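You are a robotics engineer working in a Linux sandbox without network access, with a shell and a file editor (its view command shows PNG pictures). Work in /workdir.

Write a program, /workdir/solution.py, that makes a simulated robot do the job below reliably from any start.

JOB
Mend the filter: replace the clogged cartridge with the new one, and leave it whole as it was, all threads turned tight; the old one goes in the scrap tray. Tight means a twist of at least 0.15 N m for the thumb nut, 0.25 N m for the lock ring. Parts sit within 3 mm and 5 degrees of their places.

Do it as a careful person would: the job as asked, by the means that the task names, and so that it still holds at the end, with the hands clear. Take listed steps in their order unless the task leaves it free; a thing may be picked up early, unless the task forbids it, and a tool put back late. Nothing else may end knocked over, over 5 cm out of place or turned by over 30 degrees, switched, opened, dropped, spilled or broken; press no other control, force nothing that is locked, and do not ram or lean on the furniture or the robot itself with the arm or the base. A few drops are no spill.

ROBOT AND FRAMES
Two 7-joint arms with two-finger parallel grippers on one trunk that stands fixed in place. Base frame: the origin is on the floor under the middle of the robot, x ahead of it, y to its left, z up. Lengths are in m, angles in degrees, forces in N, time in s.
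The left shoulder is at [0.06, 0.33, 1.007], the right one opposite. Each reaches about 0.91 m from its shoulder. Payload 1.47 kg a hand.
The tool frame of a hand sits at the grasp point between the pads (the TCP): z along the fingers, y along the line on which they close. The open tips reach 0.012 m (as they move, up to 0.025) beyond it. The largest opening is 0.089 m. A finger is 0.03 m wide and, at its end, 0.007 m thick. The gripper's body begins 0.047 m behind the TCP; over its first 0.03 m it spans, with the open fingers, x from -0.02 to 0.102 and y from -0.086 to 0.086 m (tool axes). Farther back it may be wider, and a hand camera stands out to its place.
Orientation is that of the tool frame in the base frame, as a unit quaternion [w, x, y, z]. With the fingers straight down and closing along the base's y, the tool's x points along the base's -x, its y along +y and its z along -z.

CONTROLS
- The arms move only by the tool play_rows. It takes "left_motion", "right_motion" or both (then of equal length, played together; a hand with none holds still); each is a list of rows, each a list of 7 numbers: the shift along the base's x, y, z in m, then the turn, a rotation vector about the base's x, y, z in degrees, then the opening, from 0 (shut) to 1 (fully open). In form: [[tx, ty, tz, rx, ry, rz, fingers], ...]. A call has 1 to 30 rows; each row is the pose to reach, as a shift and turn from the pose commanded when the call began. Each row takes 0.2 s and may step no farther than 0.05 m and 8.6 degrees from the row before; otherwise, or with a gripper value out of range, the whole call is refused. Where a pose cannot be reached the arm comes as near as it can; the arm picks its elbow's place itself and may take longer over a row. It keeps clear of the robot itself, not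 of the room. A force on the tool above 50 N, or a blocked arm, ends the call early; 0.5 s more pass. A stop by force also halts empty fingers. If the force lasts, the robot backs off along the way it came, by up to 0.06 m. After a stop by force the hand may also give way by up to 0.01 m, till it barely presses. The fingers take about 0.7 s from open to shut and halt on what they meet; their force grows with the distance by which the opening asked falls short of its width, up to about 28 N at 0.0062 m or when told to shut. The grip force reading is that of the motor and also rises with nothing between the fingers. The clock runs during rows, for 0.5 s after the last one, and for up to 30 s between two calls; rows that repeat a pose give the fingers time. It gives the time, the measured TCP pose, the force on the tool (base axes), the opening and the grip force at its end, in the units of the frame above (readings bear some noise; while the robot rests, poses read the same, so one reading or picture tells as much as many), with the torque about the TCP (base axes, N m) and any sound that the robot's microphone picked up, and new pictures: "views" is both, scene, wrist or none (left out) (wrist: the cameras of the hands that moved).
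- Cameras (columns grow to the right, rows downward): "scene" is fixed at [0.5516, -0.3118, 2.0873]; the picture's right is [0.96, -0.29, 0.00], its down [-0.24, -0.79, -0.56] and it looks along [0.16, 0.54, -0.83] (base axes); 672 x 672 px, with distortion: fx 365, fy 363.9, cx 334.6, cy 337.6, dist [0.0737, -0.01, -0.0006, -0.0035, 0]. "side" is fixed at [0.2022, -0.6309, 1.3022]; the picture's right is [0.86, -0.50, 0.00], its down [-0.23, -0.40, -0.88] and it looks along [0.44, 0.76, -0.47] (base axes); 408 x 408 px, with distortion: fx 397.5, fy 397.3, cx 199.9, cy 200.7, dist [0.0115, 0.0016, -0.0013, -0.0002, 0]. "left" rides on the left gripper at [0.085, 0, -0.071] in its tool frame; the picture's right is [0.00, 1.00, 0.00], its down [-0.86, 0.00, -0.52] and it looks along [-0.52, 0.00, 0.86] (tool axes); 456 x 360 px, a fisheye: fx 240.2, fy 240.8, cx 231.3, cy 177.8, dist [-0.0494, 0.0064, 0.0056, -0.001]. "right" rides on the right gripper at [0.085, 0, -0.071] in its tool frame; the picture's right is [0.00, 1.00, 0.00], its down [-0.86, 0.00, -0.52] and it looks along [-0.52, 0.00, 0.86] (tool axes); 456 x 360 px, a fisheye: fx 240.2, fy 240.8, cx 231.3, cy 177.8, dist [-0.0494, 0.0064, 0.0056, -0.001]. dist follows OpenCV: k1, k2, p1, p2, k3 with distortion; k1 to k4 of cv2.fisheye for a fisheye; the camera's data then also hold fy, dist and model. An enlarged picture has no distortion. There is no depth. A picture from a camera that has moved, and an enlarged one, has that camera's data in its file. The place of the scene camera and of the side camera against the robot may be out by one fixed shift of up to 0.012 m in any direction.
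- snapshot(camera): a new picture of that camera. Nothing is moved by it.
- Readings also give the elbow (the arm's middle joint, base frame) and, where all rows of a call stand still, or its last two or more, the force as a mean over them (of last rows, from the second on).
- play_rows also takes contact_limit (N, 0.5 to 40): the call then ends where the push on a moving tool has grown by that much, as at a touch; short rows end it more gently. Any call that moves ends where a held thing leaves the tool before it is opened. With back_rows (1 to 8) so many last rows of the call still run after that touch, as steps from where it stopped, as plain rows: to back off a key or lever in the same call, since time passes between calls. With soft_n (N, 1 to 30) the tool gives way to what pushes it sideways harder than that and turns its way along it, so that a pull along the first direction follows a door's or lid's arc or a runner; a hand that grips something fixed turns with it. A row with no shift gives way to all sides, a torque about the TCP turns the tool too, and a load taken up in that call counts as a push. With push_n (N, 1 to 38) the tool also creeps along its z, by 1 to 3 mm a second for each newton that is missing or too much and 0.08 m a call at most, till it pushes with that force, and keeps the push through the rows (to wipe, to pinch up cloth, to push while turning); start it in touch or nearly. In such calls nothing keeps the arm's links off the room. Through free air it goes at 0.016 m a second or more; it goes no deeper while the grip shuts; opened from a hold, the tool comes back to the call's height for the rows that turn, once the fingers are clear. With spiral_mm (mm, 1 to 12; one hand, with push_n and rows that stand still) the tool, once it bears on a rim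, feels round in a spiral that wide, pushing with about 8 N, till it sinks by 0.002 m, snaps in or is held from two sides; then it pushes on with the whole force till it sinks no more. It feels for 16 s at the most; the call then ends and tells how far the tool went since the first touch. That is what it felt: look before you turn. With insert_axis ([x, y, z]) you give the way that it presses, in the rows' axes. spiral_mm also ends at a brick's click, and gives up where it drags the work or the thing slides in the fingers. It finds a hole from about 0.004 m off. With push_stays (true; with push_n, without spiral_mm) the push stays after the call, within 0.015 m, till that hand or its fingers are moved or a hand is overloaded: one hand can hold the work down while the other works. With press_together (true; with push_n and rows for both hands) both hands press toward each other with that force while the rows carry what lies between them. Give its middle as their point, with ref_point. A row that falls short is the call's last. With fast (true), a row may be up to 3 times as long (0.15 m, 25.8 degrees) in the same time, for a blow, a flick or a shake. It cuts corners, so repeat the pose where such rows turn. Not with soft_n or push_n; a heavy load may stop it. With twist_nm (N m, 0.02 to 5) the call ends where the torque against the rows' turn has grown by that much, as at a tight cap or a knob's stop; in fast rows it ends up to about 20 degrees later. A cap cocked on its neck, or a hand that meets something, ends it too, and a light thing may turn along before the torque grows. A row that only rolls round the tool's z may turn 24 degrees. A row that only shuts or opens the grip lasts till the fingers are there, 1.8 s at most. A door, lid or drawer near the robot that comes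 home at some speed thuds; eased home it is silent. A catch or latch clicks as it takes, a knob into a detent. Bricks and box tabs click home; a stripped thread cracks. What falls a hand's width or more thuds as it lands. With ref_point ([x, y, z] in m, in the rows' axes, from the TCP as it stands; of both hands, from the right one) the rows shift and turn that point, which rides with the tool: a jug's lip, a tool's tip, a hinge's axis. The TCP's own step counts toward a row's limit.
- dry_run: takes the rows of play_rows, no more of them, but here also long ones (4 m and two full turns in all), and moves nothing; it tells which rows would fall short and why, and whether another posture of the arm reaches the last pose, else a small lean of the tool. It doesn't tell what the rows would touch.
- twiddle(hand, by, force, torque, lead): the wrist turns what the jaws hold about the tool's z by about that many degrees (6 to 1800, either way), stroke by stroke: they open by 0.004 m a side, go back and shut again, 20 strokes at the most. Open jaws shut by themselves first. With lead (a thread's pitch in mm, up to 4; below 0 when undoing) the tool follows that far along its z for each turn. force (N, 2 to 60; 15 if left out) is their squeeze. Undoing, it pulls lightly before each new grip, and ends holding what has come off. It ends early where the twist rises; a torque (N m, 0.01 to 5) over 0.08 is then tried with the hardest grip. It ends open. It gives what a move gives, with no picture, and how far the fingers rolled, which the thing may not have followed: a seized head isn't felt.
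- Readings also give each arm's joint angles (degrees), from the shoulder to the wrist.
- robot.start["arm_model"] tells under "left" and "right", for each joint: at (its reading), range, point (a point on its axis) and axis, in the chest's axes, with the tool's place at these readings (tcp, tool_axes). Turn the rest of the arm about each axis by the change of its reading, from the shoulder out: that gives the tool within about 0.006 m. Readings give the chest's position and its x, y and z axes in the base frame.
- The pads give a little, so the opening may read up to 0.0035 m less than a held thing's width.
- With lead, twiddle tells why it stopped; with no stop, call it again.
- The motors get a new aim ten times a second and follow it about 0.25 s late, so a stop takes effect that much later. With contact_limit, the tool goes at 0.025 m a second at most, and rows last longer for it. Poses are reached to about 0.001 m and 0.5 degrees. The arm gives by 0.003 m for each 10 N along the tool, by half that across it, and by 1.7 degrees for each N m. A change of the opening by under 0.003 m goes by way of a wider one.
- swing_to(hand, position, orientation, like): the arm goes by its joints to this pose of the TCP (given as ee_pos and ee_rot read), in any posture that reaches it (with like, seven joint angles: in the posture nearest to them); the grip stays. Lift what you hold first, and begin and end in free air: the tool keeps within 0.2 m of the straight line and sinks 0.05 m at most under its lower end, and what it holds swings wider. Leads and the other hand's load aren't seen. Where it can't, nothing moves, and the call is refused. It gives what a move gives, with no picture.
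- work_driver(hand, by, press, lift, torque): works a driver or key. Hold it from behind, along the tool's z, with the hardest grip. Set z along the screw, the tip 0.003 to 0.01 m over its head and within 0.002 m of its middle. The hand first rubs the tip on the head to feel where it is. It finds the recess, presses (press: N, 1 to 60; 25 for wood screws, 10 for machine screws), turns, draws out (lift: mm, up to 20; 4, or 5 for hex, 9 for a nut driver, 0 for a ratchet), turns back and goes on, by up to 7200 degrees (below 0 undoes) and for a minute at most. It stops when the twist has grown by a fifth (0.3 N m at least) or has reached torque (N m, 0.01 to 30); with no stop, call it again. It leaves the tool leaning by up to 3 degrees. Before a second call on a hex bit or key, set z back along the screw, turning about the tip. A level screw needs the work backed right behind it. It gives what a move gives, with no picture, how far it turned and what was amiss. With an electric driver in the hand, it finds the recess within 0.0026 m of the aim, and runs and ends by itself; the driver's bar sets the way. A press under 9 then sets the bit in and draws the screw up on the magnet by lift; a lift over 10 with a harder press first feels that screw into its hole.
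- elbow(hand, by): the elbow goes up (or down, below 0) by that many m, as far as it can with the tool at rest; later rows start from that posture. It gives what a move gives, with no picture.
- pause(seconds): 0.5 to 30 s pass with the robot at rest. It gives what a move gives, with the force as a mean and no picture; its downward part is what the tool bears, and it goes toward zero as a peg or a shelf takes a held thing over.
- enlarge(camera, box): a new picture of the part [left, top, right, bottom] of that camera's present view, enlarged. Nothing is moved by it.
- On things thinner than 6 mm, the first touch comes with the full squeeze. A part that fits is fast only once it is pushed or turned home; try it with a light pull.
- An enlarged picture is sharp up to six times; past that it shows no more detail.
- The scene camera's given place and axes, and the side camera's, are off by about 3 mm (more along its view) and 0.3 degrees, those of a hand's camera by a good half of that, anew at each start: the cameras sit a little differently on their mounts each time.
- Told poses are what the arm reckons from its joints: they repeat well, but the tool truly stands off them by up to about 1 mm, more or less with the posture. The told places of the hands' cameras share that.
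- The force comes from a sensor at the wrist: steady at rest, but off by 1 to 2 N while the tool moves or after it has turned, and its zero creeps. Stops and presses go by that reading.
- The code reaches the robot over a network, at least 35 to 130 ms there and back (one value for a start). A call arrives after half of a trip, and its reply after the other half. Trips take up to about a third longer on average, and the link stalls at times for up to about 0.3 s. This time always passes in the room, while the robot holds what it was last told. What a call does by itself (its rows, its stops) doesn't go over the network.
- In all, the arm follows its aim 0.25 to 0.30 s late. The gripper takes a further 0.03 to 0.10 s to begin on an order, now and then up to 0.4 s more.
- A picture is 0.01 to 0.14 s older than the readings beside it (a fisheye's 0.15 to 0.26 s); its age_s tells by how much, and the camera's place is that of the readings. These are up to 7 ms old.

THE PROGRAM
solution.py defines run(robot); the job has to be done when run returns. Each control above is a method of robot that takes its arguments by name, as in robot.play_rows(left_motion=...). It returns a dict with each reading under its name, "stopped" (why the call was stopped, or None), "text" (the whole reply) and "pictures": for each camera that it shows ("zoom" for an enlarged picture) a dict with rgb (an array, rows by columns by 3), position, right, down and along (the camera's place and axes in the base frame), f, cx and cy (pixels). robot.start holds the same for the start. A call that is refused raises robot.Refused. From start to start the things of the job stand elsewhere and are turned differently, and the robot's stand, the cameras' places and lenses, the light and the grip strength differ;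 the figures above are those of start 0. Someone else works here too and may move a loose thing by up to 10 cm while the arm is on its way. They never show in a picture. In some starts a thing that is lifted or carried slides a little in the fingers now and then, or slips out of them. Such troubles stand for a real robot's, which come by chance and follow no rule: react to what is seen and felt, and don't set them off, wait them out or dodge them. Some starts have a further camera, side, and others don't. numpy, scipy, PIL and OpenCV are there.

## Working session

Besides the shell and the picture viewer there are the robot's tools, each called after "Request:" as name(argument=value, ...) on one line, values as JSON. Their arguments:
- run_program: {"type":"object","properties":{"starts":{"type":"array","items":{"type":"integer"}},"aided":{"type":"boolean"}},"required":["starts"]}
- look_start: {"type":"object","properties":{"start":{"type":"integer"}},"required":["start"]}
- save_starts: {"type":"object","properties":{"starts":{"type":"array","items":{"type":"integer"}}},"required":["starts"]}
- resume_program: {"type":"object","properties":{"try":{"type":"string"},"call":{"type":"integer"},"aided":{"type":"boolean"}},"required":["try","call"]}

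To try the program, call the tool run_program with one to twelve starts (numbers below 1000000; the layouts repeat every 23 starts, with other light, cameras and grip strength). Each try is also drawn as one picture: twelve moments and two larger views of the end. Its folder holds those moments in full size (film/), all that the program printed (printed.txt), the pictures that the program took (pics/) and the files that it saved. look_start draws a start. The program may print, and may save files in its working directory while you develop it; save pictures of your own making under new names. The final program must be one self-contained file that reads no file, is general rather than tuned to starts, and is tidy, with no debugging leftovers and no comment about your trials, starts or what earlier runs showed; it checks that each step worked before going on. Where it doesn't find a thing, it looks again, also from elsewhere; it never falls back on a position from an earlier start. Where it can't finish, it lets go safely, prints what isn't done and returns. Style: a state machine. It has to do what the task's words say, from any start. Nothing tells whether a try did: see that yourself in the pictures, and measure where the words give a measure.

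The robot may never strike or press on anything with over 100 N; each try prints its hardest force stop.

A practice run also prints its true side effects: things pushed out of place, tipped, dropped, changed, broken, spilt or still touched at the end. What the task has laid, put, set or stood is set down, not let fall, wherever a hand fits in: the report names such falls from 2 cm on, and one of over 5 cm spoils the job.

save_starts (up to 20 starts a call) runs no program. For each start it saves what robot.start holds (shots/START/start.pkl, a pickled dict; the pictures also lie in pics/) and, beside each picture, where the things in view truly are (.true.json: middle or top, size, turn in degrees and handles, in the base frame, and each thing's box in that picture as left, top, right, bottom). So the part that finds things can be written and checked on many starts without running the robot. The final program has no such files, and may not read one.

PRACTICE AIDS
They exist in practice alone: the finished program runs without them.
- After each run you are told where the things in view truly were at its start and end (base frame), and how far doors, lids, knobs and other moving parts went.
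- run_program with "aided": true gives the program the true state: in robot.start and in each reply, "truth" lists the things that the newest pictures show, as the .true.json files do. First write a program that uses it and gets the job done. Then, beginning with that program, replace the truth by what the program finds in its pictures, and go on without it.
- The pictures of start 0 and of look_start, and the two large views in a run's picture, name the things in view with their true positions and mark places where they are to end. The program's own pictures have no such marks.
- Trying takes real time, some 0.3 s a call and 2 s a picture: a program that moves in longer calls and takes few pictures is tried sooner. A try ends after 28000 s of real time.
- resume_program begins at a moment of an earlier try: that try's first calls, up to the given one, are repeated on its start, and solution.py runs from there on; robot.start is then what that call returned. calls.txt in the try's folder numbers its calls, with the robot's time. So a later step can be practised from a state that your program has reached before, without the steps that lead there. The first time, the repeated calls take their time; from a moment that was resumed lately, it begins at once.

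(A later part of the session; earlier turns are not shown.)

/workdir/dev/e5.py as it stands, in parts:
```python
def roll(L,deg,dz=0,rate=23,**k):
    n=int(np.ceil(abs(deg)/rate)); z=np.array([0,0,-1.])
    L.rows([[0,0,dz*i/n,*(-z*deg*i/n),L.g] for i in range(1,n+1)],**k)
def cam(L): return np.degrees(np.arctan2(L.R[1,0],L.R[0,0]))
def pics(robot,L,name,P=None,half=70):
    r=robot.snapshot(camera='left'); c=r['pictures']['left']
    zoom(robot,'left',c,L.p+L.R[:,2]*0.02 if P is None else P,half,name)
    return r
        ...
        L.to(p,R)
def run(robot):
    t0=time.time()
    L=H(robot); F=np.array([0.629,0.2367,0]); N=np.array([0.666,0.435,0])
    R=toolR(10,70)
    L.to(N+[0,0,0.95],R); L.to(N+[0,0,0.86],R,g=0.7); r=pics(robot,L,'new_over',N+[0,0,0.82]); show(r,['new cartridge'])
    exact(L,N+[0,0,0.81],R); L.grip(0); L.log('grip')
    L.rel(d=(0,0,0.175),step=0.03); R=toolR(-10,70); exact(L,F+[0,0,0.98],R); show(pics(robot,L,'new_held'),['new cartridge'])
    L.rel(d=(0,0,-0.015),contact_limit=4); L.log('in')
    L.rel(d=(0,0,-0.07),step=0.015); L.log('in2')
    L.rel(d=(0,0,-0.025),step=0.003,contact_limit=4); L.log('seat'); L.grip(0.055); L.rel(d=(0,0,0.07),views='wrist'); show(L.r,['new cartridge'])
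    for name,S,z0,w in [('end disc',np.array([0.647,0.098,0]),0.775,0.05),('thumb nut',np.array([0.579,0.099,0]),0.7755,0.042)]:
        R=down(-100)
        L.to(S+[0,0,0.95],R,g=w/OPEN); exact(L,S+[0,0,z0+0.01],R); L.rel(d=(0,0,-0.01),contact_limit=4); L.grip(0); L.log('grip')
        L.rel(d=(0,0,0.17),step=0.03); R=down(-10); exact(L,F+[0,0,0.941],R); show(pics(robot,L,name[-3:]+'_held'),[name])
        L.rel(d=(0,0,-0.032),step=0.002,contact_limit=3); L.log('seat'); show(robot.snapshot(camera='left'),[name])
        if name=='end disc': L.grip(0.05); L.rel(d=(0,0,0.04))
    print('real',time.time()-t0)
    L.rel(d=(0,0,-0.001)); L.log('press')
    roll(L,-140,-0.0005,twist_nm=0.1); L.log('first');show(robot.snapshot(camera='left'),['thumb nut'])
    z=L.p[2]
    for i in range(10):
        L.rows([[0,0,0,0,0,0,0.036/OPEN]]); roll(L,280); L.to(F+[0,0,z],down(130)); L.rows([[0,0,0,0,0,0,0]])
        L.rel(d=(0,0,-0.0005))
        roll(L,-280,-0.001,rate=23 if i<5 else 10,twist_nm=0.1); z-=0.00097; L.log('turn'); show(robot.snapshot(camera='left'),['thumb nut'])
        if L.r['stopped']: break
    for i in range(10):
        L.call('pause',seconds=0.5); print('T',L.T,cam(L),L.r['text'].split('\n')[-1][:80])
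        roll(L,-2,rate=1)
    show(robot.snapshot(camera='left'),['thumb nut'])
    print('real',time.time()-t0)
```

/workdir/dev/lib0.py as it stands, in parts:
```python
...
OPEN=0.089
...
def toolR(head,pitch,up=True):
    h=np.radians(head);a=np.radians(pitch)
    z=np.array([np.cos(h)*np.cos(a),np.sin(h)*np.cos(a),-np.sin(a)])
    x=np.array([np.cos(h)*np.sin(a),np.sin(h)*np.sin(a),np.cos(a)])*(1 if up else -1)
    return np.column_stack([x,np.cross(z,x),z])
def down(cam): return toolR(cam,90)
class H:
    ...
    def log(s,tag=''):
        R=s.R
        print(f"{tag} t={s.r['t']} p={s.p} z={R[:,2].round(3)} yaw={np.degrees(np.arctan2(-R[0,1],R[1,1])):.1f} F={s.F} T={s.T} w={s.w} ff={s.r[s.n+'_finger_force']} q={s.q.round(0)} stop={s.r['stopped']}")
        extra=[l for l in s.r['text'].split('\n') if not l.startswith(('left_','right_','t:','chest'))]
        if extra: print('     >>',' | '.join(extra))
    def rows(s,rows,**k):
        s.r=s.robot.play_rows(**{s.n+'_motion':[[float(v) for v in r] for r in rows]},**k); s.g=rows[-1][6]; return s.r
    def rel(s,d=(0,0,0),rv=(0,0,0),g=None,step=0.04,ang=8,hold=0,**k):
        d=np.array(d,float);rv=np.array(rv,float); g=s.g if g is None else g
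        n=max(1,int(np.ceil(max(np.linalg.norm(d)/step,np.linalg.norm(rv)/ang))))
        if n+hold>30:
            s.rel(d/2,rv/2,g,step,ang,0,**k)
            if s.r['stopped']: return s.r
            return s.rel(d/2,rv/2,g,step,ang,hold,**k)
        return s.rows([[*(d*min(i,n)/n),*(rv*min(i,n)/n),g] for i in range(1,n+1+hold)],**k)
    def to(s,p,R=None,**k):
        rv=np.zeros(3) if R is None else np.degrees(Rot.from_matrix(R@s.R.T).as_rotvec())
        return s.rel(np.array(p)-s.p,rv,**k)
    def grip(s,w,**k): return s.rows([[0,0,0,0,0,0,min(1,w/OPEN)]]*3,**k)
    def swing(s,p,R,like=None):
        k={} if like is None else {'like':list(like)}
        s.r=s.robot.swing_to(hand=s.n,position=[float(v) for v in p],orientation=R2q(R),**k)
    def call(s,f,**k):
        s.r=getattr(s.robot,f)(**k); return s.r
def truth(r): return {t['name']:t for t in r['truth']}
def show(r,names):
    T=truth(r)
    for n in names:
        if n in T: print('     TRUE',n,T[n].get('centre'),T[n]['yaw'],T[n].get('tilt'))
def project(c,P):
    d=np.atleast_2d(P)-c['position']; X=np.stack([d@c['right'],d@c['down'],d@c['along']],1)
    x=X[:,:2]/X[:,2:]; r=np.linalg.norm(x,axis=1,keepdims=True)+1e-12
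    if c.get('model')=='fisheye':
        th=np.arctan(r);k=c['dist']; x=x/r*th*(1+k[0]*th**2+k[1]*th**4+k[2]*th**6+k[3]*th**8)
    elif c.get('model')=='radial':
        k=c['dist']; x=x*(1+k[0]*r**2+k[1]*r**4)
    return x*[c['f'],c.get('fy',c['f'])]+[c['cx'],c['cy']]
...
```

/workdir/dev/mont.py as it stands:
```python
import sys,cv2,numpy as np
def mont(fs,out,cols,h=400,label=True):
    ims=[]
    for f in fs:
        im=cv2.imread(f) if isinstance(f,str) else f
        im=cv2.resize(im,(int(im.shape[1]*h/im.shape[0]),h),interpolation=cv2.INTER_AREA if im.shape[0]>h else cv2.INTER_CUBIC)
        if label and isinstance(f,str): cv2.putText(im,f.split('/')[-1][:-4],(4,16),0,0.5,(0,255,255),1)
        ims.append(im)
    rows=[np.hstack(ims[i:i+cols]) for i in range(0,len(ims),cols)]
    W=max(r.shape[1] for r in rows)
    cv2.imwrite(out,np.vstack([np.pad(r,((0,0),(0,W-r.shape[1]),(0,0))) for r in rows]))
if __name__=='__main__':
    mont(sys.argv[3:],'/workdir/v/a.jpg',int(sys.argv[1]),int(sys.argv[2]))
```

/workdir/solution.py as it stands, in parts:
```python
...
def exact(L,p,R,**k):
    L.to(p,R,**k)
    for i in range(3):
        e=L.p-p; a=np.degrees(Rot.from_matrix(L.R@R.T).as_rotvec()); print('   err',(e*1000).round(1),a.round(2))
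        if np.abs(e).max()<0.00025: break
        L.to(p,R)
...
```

```bash
cd /workdir/runs; cd $(ls | tail -1); pwd; grep -v "allow a turn about the tool's z of" printed.txt | sed 's/ q=\[[^]]*\]//; s/ z=\[[^]]*\]//' | cut -c1-170 | head -75
```

```text
/workdir/runs/008_start22
     TRUE new cartridge [0.666, 0.435, 0.785] -76.0 0
   err [-0.1  0.1  0.2] [-0.11  0.1   0.47]
grip t=297.1 p=[0.6659 0.435  0.8103] yaw=-169.6 F=[-0.1 -0.1  0.2] T=[0.01 0.01 0.  ] w=0.034 ff=27.6 stop=None
   err [ 0.3 -0.5  0.1] [-0.06 -0.24 -0.38]
   err [ 0.5  0.7 -0.1] [ 0.07 -0.24  0.23]
   err [ 0.4 -0.4 -0.1] [0.25 0.33 0.14]
     TRUE new cartridge [0.628, 0.237, 0.954] -97.0 0
in t=304.4 p=[0.6285 0.2369 0.9653] yaw=169.8 F=[ 0.1  0.1 -0.1] T=[-0.01  0.03  0.01] w=0.034 ff=27.3 stop=None
in2 t=306.0 p=[0.6286 0.236  0.8952] yaw=169.6 F=[0.  0.  0.1] T=[0.01 0.01 0.01] w=0.034 ff=28.0 stop=None
seat t=308.2 p=[0.6288 0.2369 0.8775] yaw=169.8 F=[ 0.  -0.2  0.5] T=[-0.01  0.03  0.01] w=0.034 ff=28.3 stop=stopped in row 8 (left hand): the force on the tool changed 
     TRUE new cartridge [0.629, 0.237, 0.852] -97.0 0
   err [-0.2 -0.4 40.4] [ 0.   -0.    0.34]
   err [ 5.  -6.1 34.6] [-1.83 -6.03  0.24]
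   err [ 7.2 -7.3 34.3] [-2.24 -6.97  0.4 ]
grip t=321.1 p=[0.6464 0.0987 0.7744] yaw=79.8 F=[ 0.  -0.3  0.2] T=[ 0.03  0.   -0.01] w=0.0327 ff=27.6 stop=None
   err [ 0.3  0.1 -0.7] [-0.26 -0.32 -0.1 ]
   err [ 0.4 -0.2  0.5] [-0.09  0.24  0.36]
   err [ 0.  -0.3  0.5] [ 0.47  0.07 -0.21]
     TRUE end disc [0.629, 0.236, 0.92] 21.0 0
seat t=332.0 p=[0.6287 0.2367 0.9131] yaw=169.8 F=[-0.3  0.1  0.4] T=[ 0.   -0.03 -0.01] w=0.0327 ff=27.9 stop=stopped in row 16 (left hand): the force on the tool change
     TRUE end disc [0.629, 0.237, 0.893] 22.0 0
   err [-0.4  0.6 -0.7] [0.25 0.06 0.18]
   err [0.3 0.  0.6] [ 0.16 -0.01  0.18]
   err [ 0.3 -0.2 -0.6] [-0.31  0.19 -0.39]
grip t=343.7 p=[0.5782 0.0988 0.7758] yaw=80.0 F=[0.  0.1 0.4] T=[-0.01  0.   -0.01] w=0.0 ff=22.3 stop=None
   err [ 0.6 -0.4 -0.5] [0.   0.   0.13]
   err [-0.5  0.3  0.5] [ 0.11 -0.01 -0.1 ]
   err [ 0.4  0.  -0.6] [ 0.01  0.11 -0.1 ]
     TRUE thumb nut [0.549, 0.045, 0.755] -17.0 0
seat t=352.8 p=[0.6295 0.2367 0.9344] yaw=169.9 F=[-0.1 -0.2  0.4] T=[0.02 0.   0.  ] w=0.0 ff=22.4 stop=stopped in row 6 (left hand): the force on the tool changed by as
     TRUE thumb nut [0.549, 0.045, 0.755] -17.0 0
real 127.90999507904053
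press t=353.6 p=[0.6296 0.2367 0.9344] yaw=169.9 F=[0.  0.3 2.1] T=[-0.02  0.    0.  ] w=0.0 ff=22.2 stop=None
first t=355.6 p=[0.6288 0.2371 0.9345] yaw=29.8 F=[-1.3  0.3  3.4] T=[ 0.11 -0.01  0.03] w=0.0 ff=22.4 stop=None
     TRUE thumb nut [0.549, 0.045, 0.755] -17.0 0
turn t=366.2 p=[0.629  0.2367 0.9344] yaw=29.5 F=[0.4 0.4 2. ] T=[0.03 0.01 0.  ] w=0.0 ff=22.0 stop=None
     TRUE thumb nut [0.549, 0.045, 0.755] -17.0 0
turn t=376.4 p=[0.6283 0.2359 0.9344] yaw=29.2 F=[0.2 0.  4.5] T=[0.02 0.   0.01] w=0.0 ff=22.1 stop=None
     TRUE thumb nut [0.549, 0.045, 0.755] -17.0 0
turn t=387.3 p=[0.6284 0.2351 0.9344] yaw=29.3 F=[-0.9  0.4  2.2] T=[ 0.01 -0.02 -0.01] w=0.0 ff=23.0 stop=None
     TRUE thumb nut [0.549, 0.045, 0.755] -17.0 0
turn t=395.4 p=[0.6289 0.2368 0.9312] yaw=-60.7 F=[-0.1  0.3 -0.1] T=[-0.03 -0.03 -0.03] w=0.0076 ff=27.9 stop=stopped in row 2 (left hand): the torque grew by the amount
     TRUE thumb nut [0.549, 0.045, 0.755] -17.0 0
T [ 0.01  0.   -0.04] 119.48610023547153 stops so far: 2, the hardest at 62 N
T [ 0.02 -0.03  0.08] 117.58016874686598 stops so far: 2, the hardest at 62 N
T [ 0.01 -0.03  0.07] 115.57597334996848 stops so far: 2, the hardest at 62 N
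T [-0.01  0.01  0.07] 113.66806519301822 stops so far: 2, the hardest at 62 N
T [-0.03 -0.02  0.06] 111.76119477054239 stops so far: 2, the hardest at 62 N
T [ 0.   -0.01  0.06] 109.6303049876316 stops so far: 2, the hardest at 62 N
T [-0.05 -0.03  0.06] 107.56567766775683 stops so far: 2, the hardest at 62 N
T [-0.02  0.    0.04] 105.59522459043212 stops so far: 2, the hardest at 62 N
T [ 0.01 -0.02  0.04] 103.64649210620162 stops so far: 2, the hardest at 62 N
T [-0.01  0.02  0.03] 101.60625354656368 stops so far: 2, the hardest at 62 N
     TRUE thumb nut [0.549, 0.045, 0.755] -17.0 0
real 274.67276263237
```

```bash
cd /workdir
cd runs/008_start22; awk '$2>329 && $2<345' calls.txt | tr '\n' ';'; ls film | tr '\n' ' '; ls pics/*left.png | head -8 | tr '\n' ' '; python3 ../../dev/mont.py 4 360 $(ls pics/*_left.png | sed -n '2,7p') new_over.png ; cat pics/$(ls pics | grep json | tail -1)
```

```text
229 332.0 s play_rows;230 332.0 s snapshot;231 333.4 s play_rows;232 334.2 s play_rows;233 337.1 s play_rows;234 338.9 s play_rows;235 339.6 s play_rows;236 340.4 s play_rows;237 341.2 s play_rows;238 342.1 s play_rows;239 343.7 s play_rows;00_152s.png 01_169s.png 02_178s.png 03_199s.png 04_223s.png 05_249s.png 06_263s.png 07_293s.png 08_327s.png 09_366s.png 10_387s.png 11_416s.png pics/240_left.png pics/249_left.png pics/256_left.png pics/270_left.png pics/273_left.png pics/289_left.png pics/292_left.png pics/295_left.png {"position": [0.6136, 0.3204, 1.0015], "right": [0.9859, 0.1673, 0.0108], "down": [0.1376, -0.8448, 0.5171], "along": [0.0957, -0.5083, -0.8559], "f": 240.2, "cx": 231.3, "cy": 177.8, "fy": 240.8, "dist": [-0.0494, 0.0064, 0.0056, -0.001], "model": "fisheye", "age_s": 0.195}
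```

View /workdir/v/a.jpg

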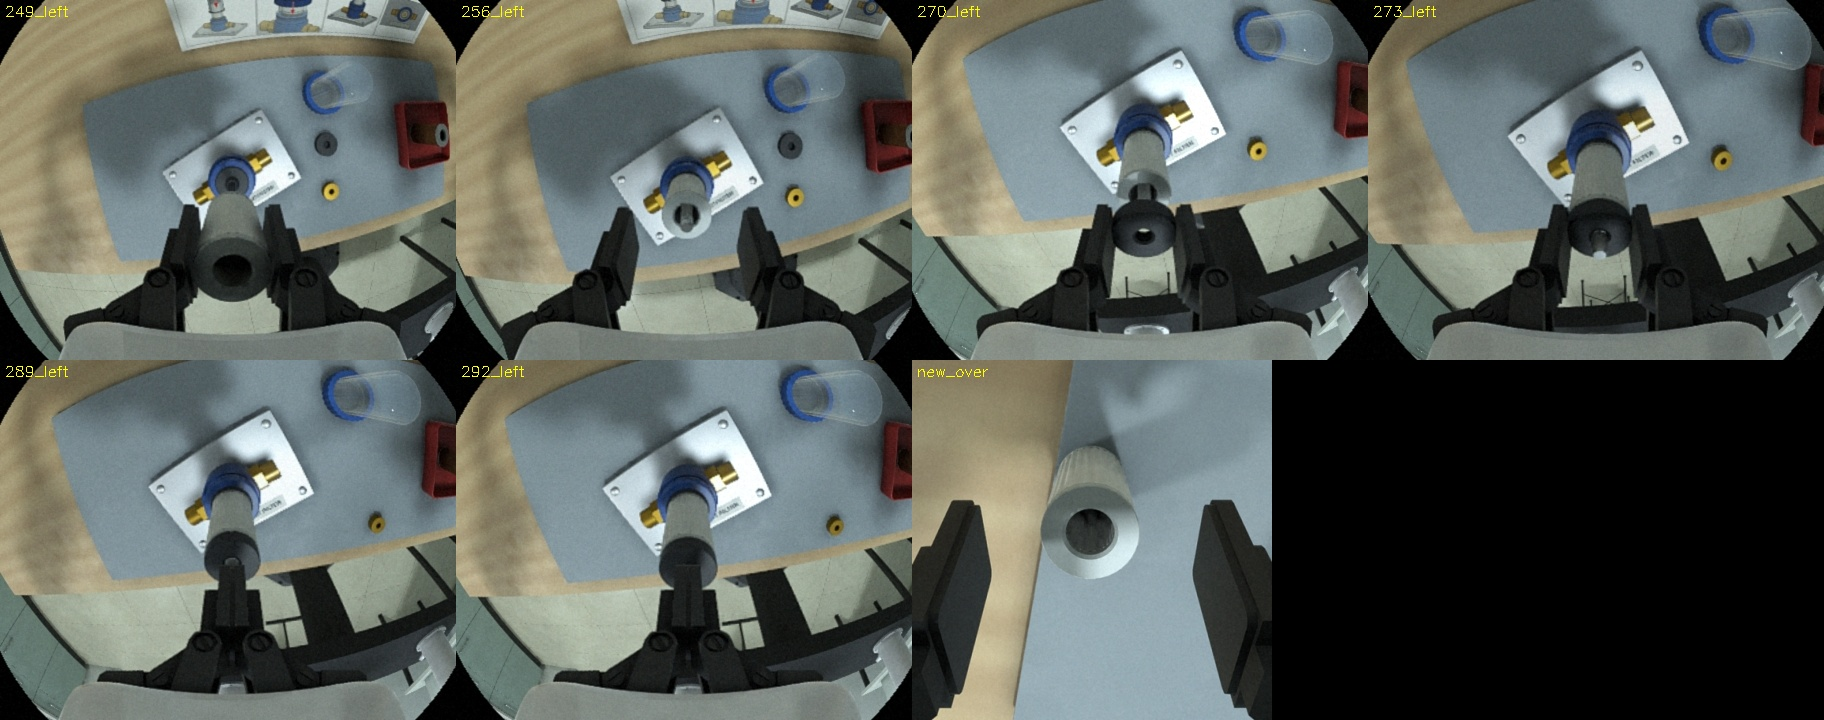

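```bash
cd /workdir; python3 - <<'EOF'
s=open('dev/e5.py').read()
head=s[:s.index('def run')]
open('dev/e6.py','w').write(head+'''
def run(robot):
    t0=time.time()
    L=H(robot); F=np.array([0.629,0.2367,0]); S=np.array([0.579,0.099,0]); R=down(-100)
    for z in [0.95,0.87,0.83,0.80]:
        L.to(S+[0,0,z],R,g=0.045/OPEN,views='wrist'); print(z); show(L.r,['thumb nut'])
        S2=np.array(truth(L.r)['thumb nut']['centre'])*[1,1,0]
        if np.abs(S2-S).max()>0.001: S=S2; L.to(S+[0,0,z],R)
    L.to(S+[0,0,0.7757],R,contact_limit=4); L.grip(0); L.log('grip')
    name='thumb nut'
    L.rel(d=(0,0,0.17),step=0.03); R=down(-10); L.to(F+[0,0,0.941],R); show(pics(robot,L,name[-3:]+'_held'),[name])
    L.rel(d=(0,0,-0.012),step=0.002,contact_limit=3); L.log('seat'); show(robot.snapshot(camera='left'),[name])
    L.rel(d=(0,0,-0.001)); L.log('press')
    roll(L,-140,-0.0005,twist_nm=0.1); L.log('first');show(robot.snapshot(camera='left'),['thumb nut'])
    z=L.p[2]
    for i in range(10):
        L.rows([[0,0,0,0,0,0,0.036/OPEN]]); roll(L,280); L.to(F+[0,0,z],down(130)); L.rows([[0,0,0,0,0,0,0]])
        if i<2: L.rel(d=(0,0,-0.0005))
        roll(L,-280,-0.001,rate=23 if i<5 else 10,twist_nm=0.1); z-=0.00097; L.log('turn'); show(robot.snapshot(camera='left'),['thumb nut'])
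        if L.r['stopped']: break
    for i in range(14):
        L.call('pause',seconds=0.5); print('T',L.T,round(cam(L),1),L.F,L.r['text'].split('\\n')[-1][:80])
        roll(L,-2,rate=1)
        if i%4==3: show(robot.snapshot(camera='left'),['thumb nut','filter head'])
    print('real',time.time()-t0)
''')
EOF
cat dev/lib0.py dev/e6.py > solution.py
```

```text
(no output)
```

Request:
resume_program(try="008_start22", call=232, aided=true)

```text
start 22: the program ran to its end; ended at 465 s after 96 calls; force stops 2, the hardest at 70 N; side effects: filter nut is still touched; picture: runs/009_start22/film.png
truly, at the start (base frame, m): filter head middle [0.629, 0.237, 0.829], turned -68.0 degrees; new cartridge middle [0.666, 0.435, 0.785], turned -76.0 degrees; end disc middle [0.629, 0.237, 0.893], turned -68.0 degrees; filter dome middle [0.629, 0.237, 0.866], turned -68.0 degrees; thumb nut middle [0.629, 0.237, 0.904], turned -68.0 degrees; lock ring middle [0.629, 0.237, 0.81], turned -68.0 degrees; clogged cartridge middle [0.629, 0.237, 0.852], turned -68.0 degrees; filter scrap top [0.644, -0.106, 0.753], turned -90.0 degrees; scrap tray middle [0.644, -0.106, 0.764], turned -90.0 degrees
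truly, at the end (base frame, m): filter head middle [0.629, 0.237, 0.829], turned -69.0 degrees; new cartridge middle [0.629, 0.236, 0.852], turned -97.0 degrees; end disc middle [0.647, 0.098, 0.754], turned -70.0 degrees; filter dome middle [0.721, 0.089, 0.804], turned -67.0 degrees; thumb nut middle [0.629, 0.237, 0.904], turned 77.0 degrees; lock ring middle [0.722, 0.09, 0.758], turned -58.0 degrees; clogged cartridge middle [0.644, -0.089, 0.789], turned -94.0 degrees; filter scrap top [0.643, -0.106, 0.753], turned -90.0 degrees; filter board middle [0.645, 0.134, 0.744], turned -90.0 degrees; filter leaflet middle [0.912, 0.065, 0.873], turned -90.0 degrees; scrap tray middle [0.643, -0.106, 0.764], turned -90.0 degrees
 joints allow a turn about the tool's z of: [70.0, -300.0] | stops so far: 2, the hardest at 70 N
     TRUE thumb nut [0.629, 0.237, 0.905] 97.0 0
turn t=427.1 p=[0.6294 0.2371 0.9257] z=[ 0.006  0.002 -1.   ] yaw=29.9 F=[ 3.5 -1.7 -0.4] T=[0.02 0.05 0.02] w=0.0231 ff=27.5 q=[ -45.   68.   94.   90.  -68.   93. -104.] stop=None
     >> left joints allow a turn about the tool's z of: [70.0, -300.0] | stops so far: 2, the hardest at 70 N
     TRUE thumb nut [0.629, 0.237, 0.904] -174.0 0
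turn t=436.6 p=[0.6301 0.2372 0.9251] z=[ 0.003  0.005 -1.   ] yaw=-156.2 F=[0.2 1.2 0.9] T=[-0.15 -0.01 -0.14] w=0.0231 ff=27.6 q=[-44.  49.  76.  91. -49.  78.  62.] stop=stopped in row 12 (left hand): the torque grew by the amount asked; the commanded pose is now the measured one
     >> left joints allow a turn about the tool's z of: [240.0, -130.0] | stops so far: 2, the hardest at 70 N | stopped in row 12 (left hand): the torque grew by the amount asked; the commanded pose is now the measured one
     TRUE thumb nut [0.629, 0.237, 0.904] 91.0 0
T [-0.1  -0.01 -0.15] 23.8 [-0.4  0.7  1. ] stops so far: 2, the hardest at 70 N
T [-0.04 -0.03  0.1 ] 22.3 [-0.1 -0.1  0.8] stops so far: 2, the hardest at 70 N
T [0.   0.01 0.12] 20.3 [ 0.3 -0.2  0.6] stops so far: 2, the hardest at 70 N
T [-0.03 -0.03  0.15] 18.4 [-0.2 -0.1  0.6] stops so far: 2, the hardest at 70 N
     TRUE thumb nut [0.629, 0.237, 0.904] 83.0 0
     TRUE filter head [0.629, 0.237, 0.829] -68.0 0
T [ 0.02 -0.06  0.14] 16.2 [-0.3 -0.3  0.7] stops so far: 2, the hardest at 70 N
T [-0.02 -0.03  0.14] 14.6 [-0.2 -0.1  0.7] stops so far: 2, the hardest at 70 N
T [-0.03  0.    0.18] 12.2 [ 0.  -0.1  0.6] stops so far: 2, the hardest at 70 N
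T [-0.03 -0.01  0.11] 10.3 [-0.1  0.1  0.8] stops so far: 2, the hardest at 70 N
     TRUE thumb nut [0.629, 0.237, 0.904] 77.0 0
     TRUE filter head [0.629, 0.237, 0.829] -69.0 0
T [ 0.02 -0.02  0.24] 8.6 [ 0.3 -0.4  1. ] stops so far: 2, the hardest at 70 N
T [ 0.   -0.03  0.4 ] 6.8 [ 0.  -0.3  0.9] stops so far: 2, the hardest at 70 N
T [-0.01 -0.02  0.4 ] 4.5 [ 0.  -0.2  0.6] stops so far: 2, the hardest at 70 N
T [ 0.   -0.07  0.35] 2.6 [ 2.4 -1.1  0.8] stops so far: 2, the hardest at 70 N
     TRUE thumb nut [0.629, 0.237, 0.904] 77.0 0
     TRUE filter head [0.629, 0.237, 0.829] -69.0 0
T [-0.01 -0.04  0.28] 0.5 [-0.6  0.   0.8] stops so far: 2, the hardest at 70 N
T [-0.02 -0.08  0.28] -1.3 [ 2.6 -0.9  0.7] stops so far: 2, the hardest at 70 N
real 283.4271273612976
```

```bash
cd /workdir/runs; cd $(ls | tail -1); pwd; grep -v "allow a turn about the tool's z of" printed.txt | sed 's/ q=\[[^]]*\]//; s/ z=\[[^]]*\]//' | cut -c1-150 | head -32
```

```text
/workdir/runs/009_start22
0.95
     TRUE thumb nut [0.579, 0.099, 0.755] -12.0 0
0.87
     TRUE thumb nut [0.579, 0.099, 0.755] -12.0 0
0.83
     TRUE thumb nut [0.579, 0.099, 0.755] -12.0 0
0.8
     TRUE thumb nut [0.579, 0.099, 0.755] -12.0 0
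grip t=342.6 p=[0.5789 0.0986 0.7758] yaw=79.8 F=[-0.4  0.2  0. ] T=[-0.01 -0.04  0.01] w=0.0248 ff=27.3 stop=None
     TRUE thumb nut [0.629, 0.237, 0.92] 78.0 0
seat t=349.2 p=[0.6302 0.2367 0.9322] yaw=170.0 F=[0.3 0.1 0.1] T=[-0.01 -0.03  0.  ] w=0.0248 ff=28.1 stop=stopped in row 6 (left hand): the force on
     TRUE thumb nut [0.629, 0.237, 0.911] 78.0 0
press t=350.0 p=[0.6301 0.2367 0.9322] yaw=170.0 F=[ 2.3 -0.6  1.1] T=[ 0.05 -0.06  0.  ] w=0.0248 ff=27.8 stop=None
first t=352.4 p=[0.6285 0.2365 0.9317] yaw=29.9 F=[-3.4 -0.9  1.8] T=[0.   0.02 0.04] w=0.0248 ff=27.9 stop=None
     TRUE thumb nut [0.629, 0.237, 0.911] -63.0 0
turn t=363.3 p=[0.6296 0.237  0.9313] yaw=29.9 F=[0.9 1.6 2.5] T=[ 0.03 -0.03  0.  ] w=0.0244 ff=28.0 stop=None
     TRUE thumb nut [0.629, 0.237, 0.91] 16.0 0
turn t=373.8 p=[0.6295 0.237  0.9302] yaw=29.7 F=[-0.3 -0.6  0. ] T=[ 0.04  0.   -0.02] w=0.0231 ff=28.0 stop=None
     TRUE thumb nut [0.629, 0.237, 0.909] 97.0 0
turn t=383.3 p=[0.6282 0.2365 0.9286] yaw=29.5 F=[-2.  -2.  -0.3] T=[0.03 0.   0.01] w=0.0231 ff=27.9 stop=None
     TRUE thumb nut [0.629, 0.237, 0.908] -173.0 0
turn t=392.4 p=[0.6294 0.2372 0.9278] yaw=29.4 F=[1.8 2.1 0. ] T=[0.03 0.04 0.03] w=0.0231 ff=27.3 stop=None
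     TRUE thumb nut [0.629, 0.237, 0.907] -83.0 0
turn t=402.1 p=[0.6299 0.2371 0.927 ] yaw=29.5 F=[ 3.5  0.5 -0.2] T=[-0.01 -0.15  0.02] w=0.0231 ff=27.8 stop=None
     TRUE thumb nut [0.629, 0.237, 0.906] 6.0 0
turn t=414.8 p=[0.6301 0.2373 0.926 ] yaw=29.9 F=[ 3.1  2.  -0.2] T=[-0.08 -0.2   0.02] w=0.0231 ff=27.3 stop=None
     TRUE thumb nut [0.629, 0.237, 0.905] 97.0 0
turn t=427.1 p=[0.6294 0.2371 0.9257] yaw=29.9 F=[ 3.5 -1.7 -0.4] T=[0.02 0.05 0.02] w=0.0231 ff=27.5 stop=None
     TRUE thumb nut [0.629, 0.237, 0.904] -174.0 0
turn t=436.6 p=[0.6301 0.2372 0.9251] yaw=-156.2 F=[0.2 1.2 0.9] T=[-0.15 -0.01 -0.14] w=0.0231 ff=27.6 stop=stopped in row 12 (left hand): the torque
     TRUE thumb nut [0.629, 0.237, 0.904] 91.0 0
T [-0.1  -0.01 -0.15] 23.8 [-0.4  0.7  1. ] stops so far: 2, the hardest at 70 N
```

```bash
cd /workdir; grep -il "crack\|sound" runs/*/printed.txt
cat > dev/e7.py <<'EOF'
class C(H):
    def __init__(s,*a,**k):
        super().__init__(*a,**k); s.cp,s.cR=s.p,s.R
    def go(s,p,R=None,**k):
        R=s.cR if R is None else R; p=np.array(p,float)
        s.rel(p-s.cp,np.degrees(Rot.from_matrix(R@s.cR.T).as_rotvec()),**k)
        if s.r['stopped'] or np.linalg.norm(s.p-p)>0.003: s.cp,s.cR=s.p,s.R
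        else: s.cp,s.cR=p,R
    def sw(s,p,R,like):
        s.swing(p,R,like); s.cp,s.cR=np.array(p,float),R
def view(robot,L,P,half):
    c=dict(robot.start['pictures']['left']); R=L.R
    c['position']=L.p+R@[0.085,0,-0.071]; c['right']=R[:,1]; c['down']=R@[-0.8565,0,-0.516]; c['along']=R@[-0.516,0,0.8565]
    u,v=project(c,P)[0]
    r=robot.enlarge(camera='left',box=[int(u-half),int(v-half),int(u+half),int(v+half)])
    return r
def run(robot):
    t0=time.time(); D=[]
    def keep(tag,r,L):
        for n,c in r['pictures'].items(): D.append(dict(tag=tag,cam=c,p=L.p,R=L.R,truth=r.get('truth')))
    Rr=C(robot,'right'); Rr.go([0.30,-0.42,1.15]); L=C(robot); L.r=Rr.r
    L.sw([0.53,0.18,1.12],toolR(0,60),[15,-20,0,100,0,50,15]); L.log('over')
    r=robot.snapshot(camera='left'); keep('over',r,L); T=truth(r)
    for n in T:
        if n in('filter board','filter leaflet'): print('LAY',n,T[n])
    F=np.array(T['filter head']['centre'])*[1,1,0]; h=np.degrees(np.arctan2(F[1]-0.33,F[0]-0.06))
    for c,p in [(h,60),(h,90),(h+110,90),(h-110,90)]:
        if c<h-50: L.go(L.cp,down(h),ang=8.5)
        L.go(F+[0,0,0.955],toolR(c,p),ang=8.5); keep('cal',view(robot,L,F+[0,0,0.905],45),L)
    L.go(F+[0,0,0.955],down(h),g=0,ang=8.5); L.go(F+[0,0,0.94],contact_limit=3,step=0.002); L.log('touch')
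    L.go(F+[0,0,0.99],g=0.7)
    if T['new cartridge']['tilt']<5:
      for i in range(3):
        N=np.array(T['new cartridge']['centre']); z0=N[2]+0.025; N[2]=0; R=toolR(np.degrees(np.arctan2(N[1]-0.33,N[0]-0.06)),60)
        L.go(N+[0,0,L.cp[2]],R)
        for z in (0.87,0.845):
            L.go(N+[0,0,z],R,views='wrist'); keep('near',L.r,L); T=truth(L.r); N2=np.array(T['new cartridge']['centre'])*[1,1,0]
            if np.linalg.norm(N2-N)>0.003: print('MOVED',i,z,N,N2); N=N2; L.go(N+[0,0,z],R)
        keep('nearz',view(robot,L,N+[0,0,0.81],70),L)
        L.go(N+[0,0,z0],R,contact_limit=5); L.grip(0)
        out=[]
        for P in [N+[0,0,0.98],N+[-0.1,0,0.98],N+[0,0,0.98],N+[0,0,z0+0.012]]:
            L.go(P,R,step=0.03,views='wrist'); T=truth(L.r); t=T.get('new cartridge')
            out.append(f"{((np.array(t['centre'])-L.p)*1000).round().astype(int)} {t['tilt']} {L.w*1000:.0f}" if t else 'unseen')
            if L.r['stopped'] or L.w<0.02: L.log('LOST'); break
        print(i,' | '.join(out))
        if L.w<0.02: break
        keep('held',view(robot,L,L.p,80),L)
        L.go(N+[0,0,z0-0.005],step=0.003,contact_limit=3); L.grip(0.06); L.go(N+[0,0,0.9],views='wrist'); T=truth(L.r)
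        if T['new cartridge']['tilt']>5: break
    pickle.dump(D,open('data.pkl','wb'))
    print('real',time.time()-t0)
EOF
cat dev/lib0.py dev/e7.py > solution.py
```

```text
(no output)
```

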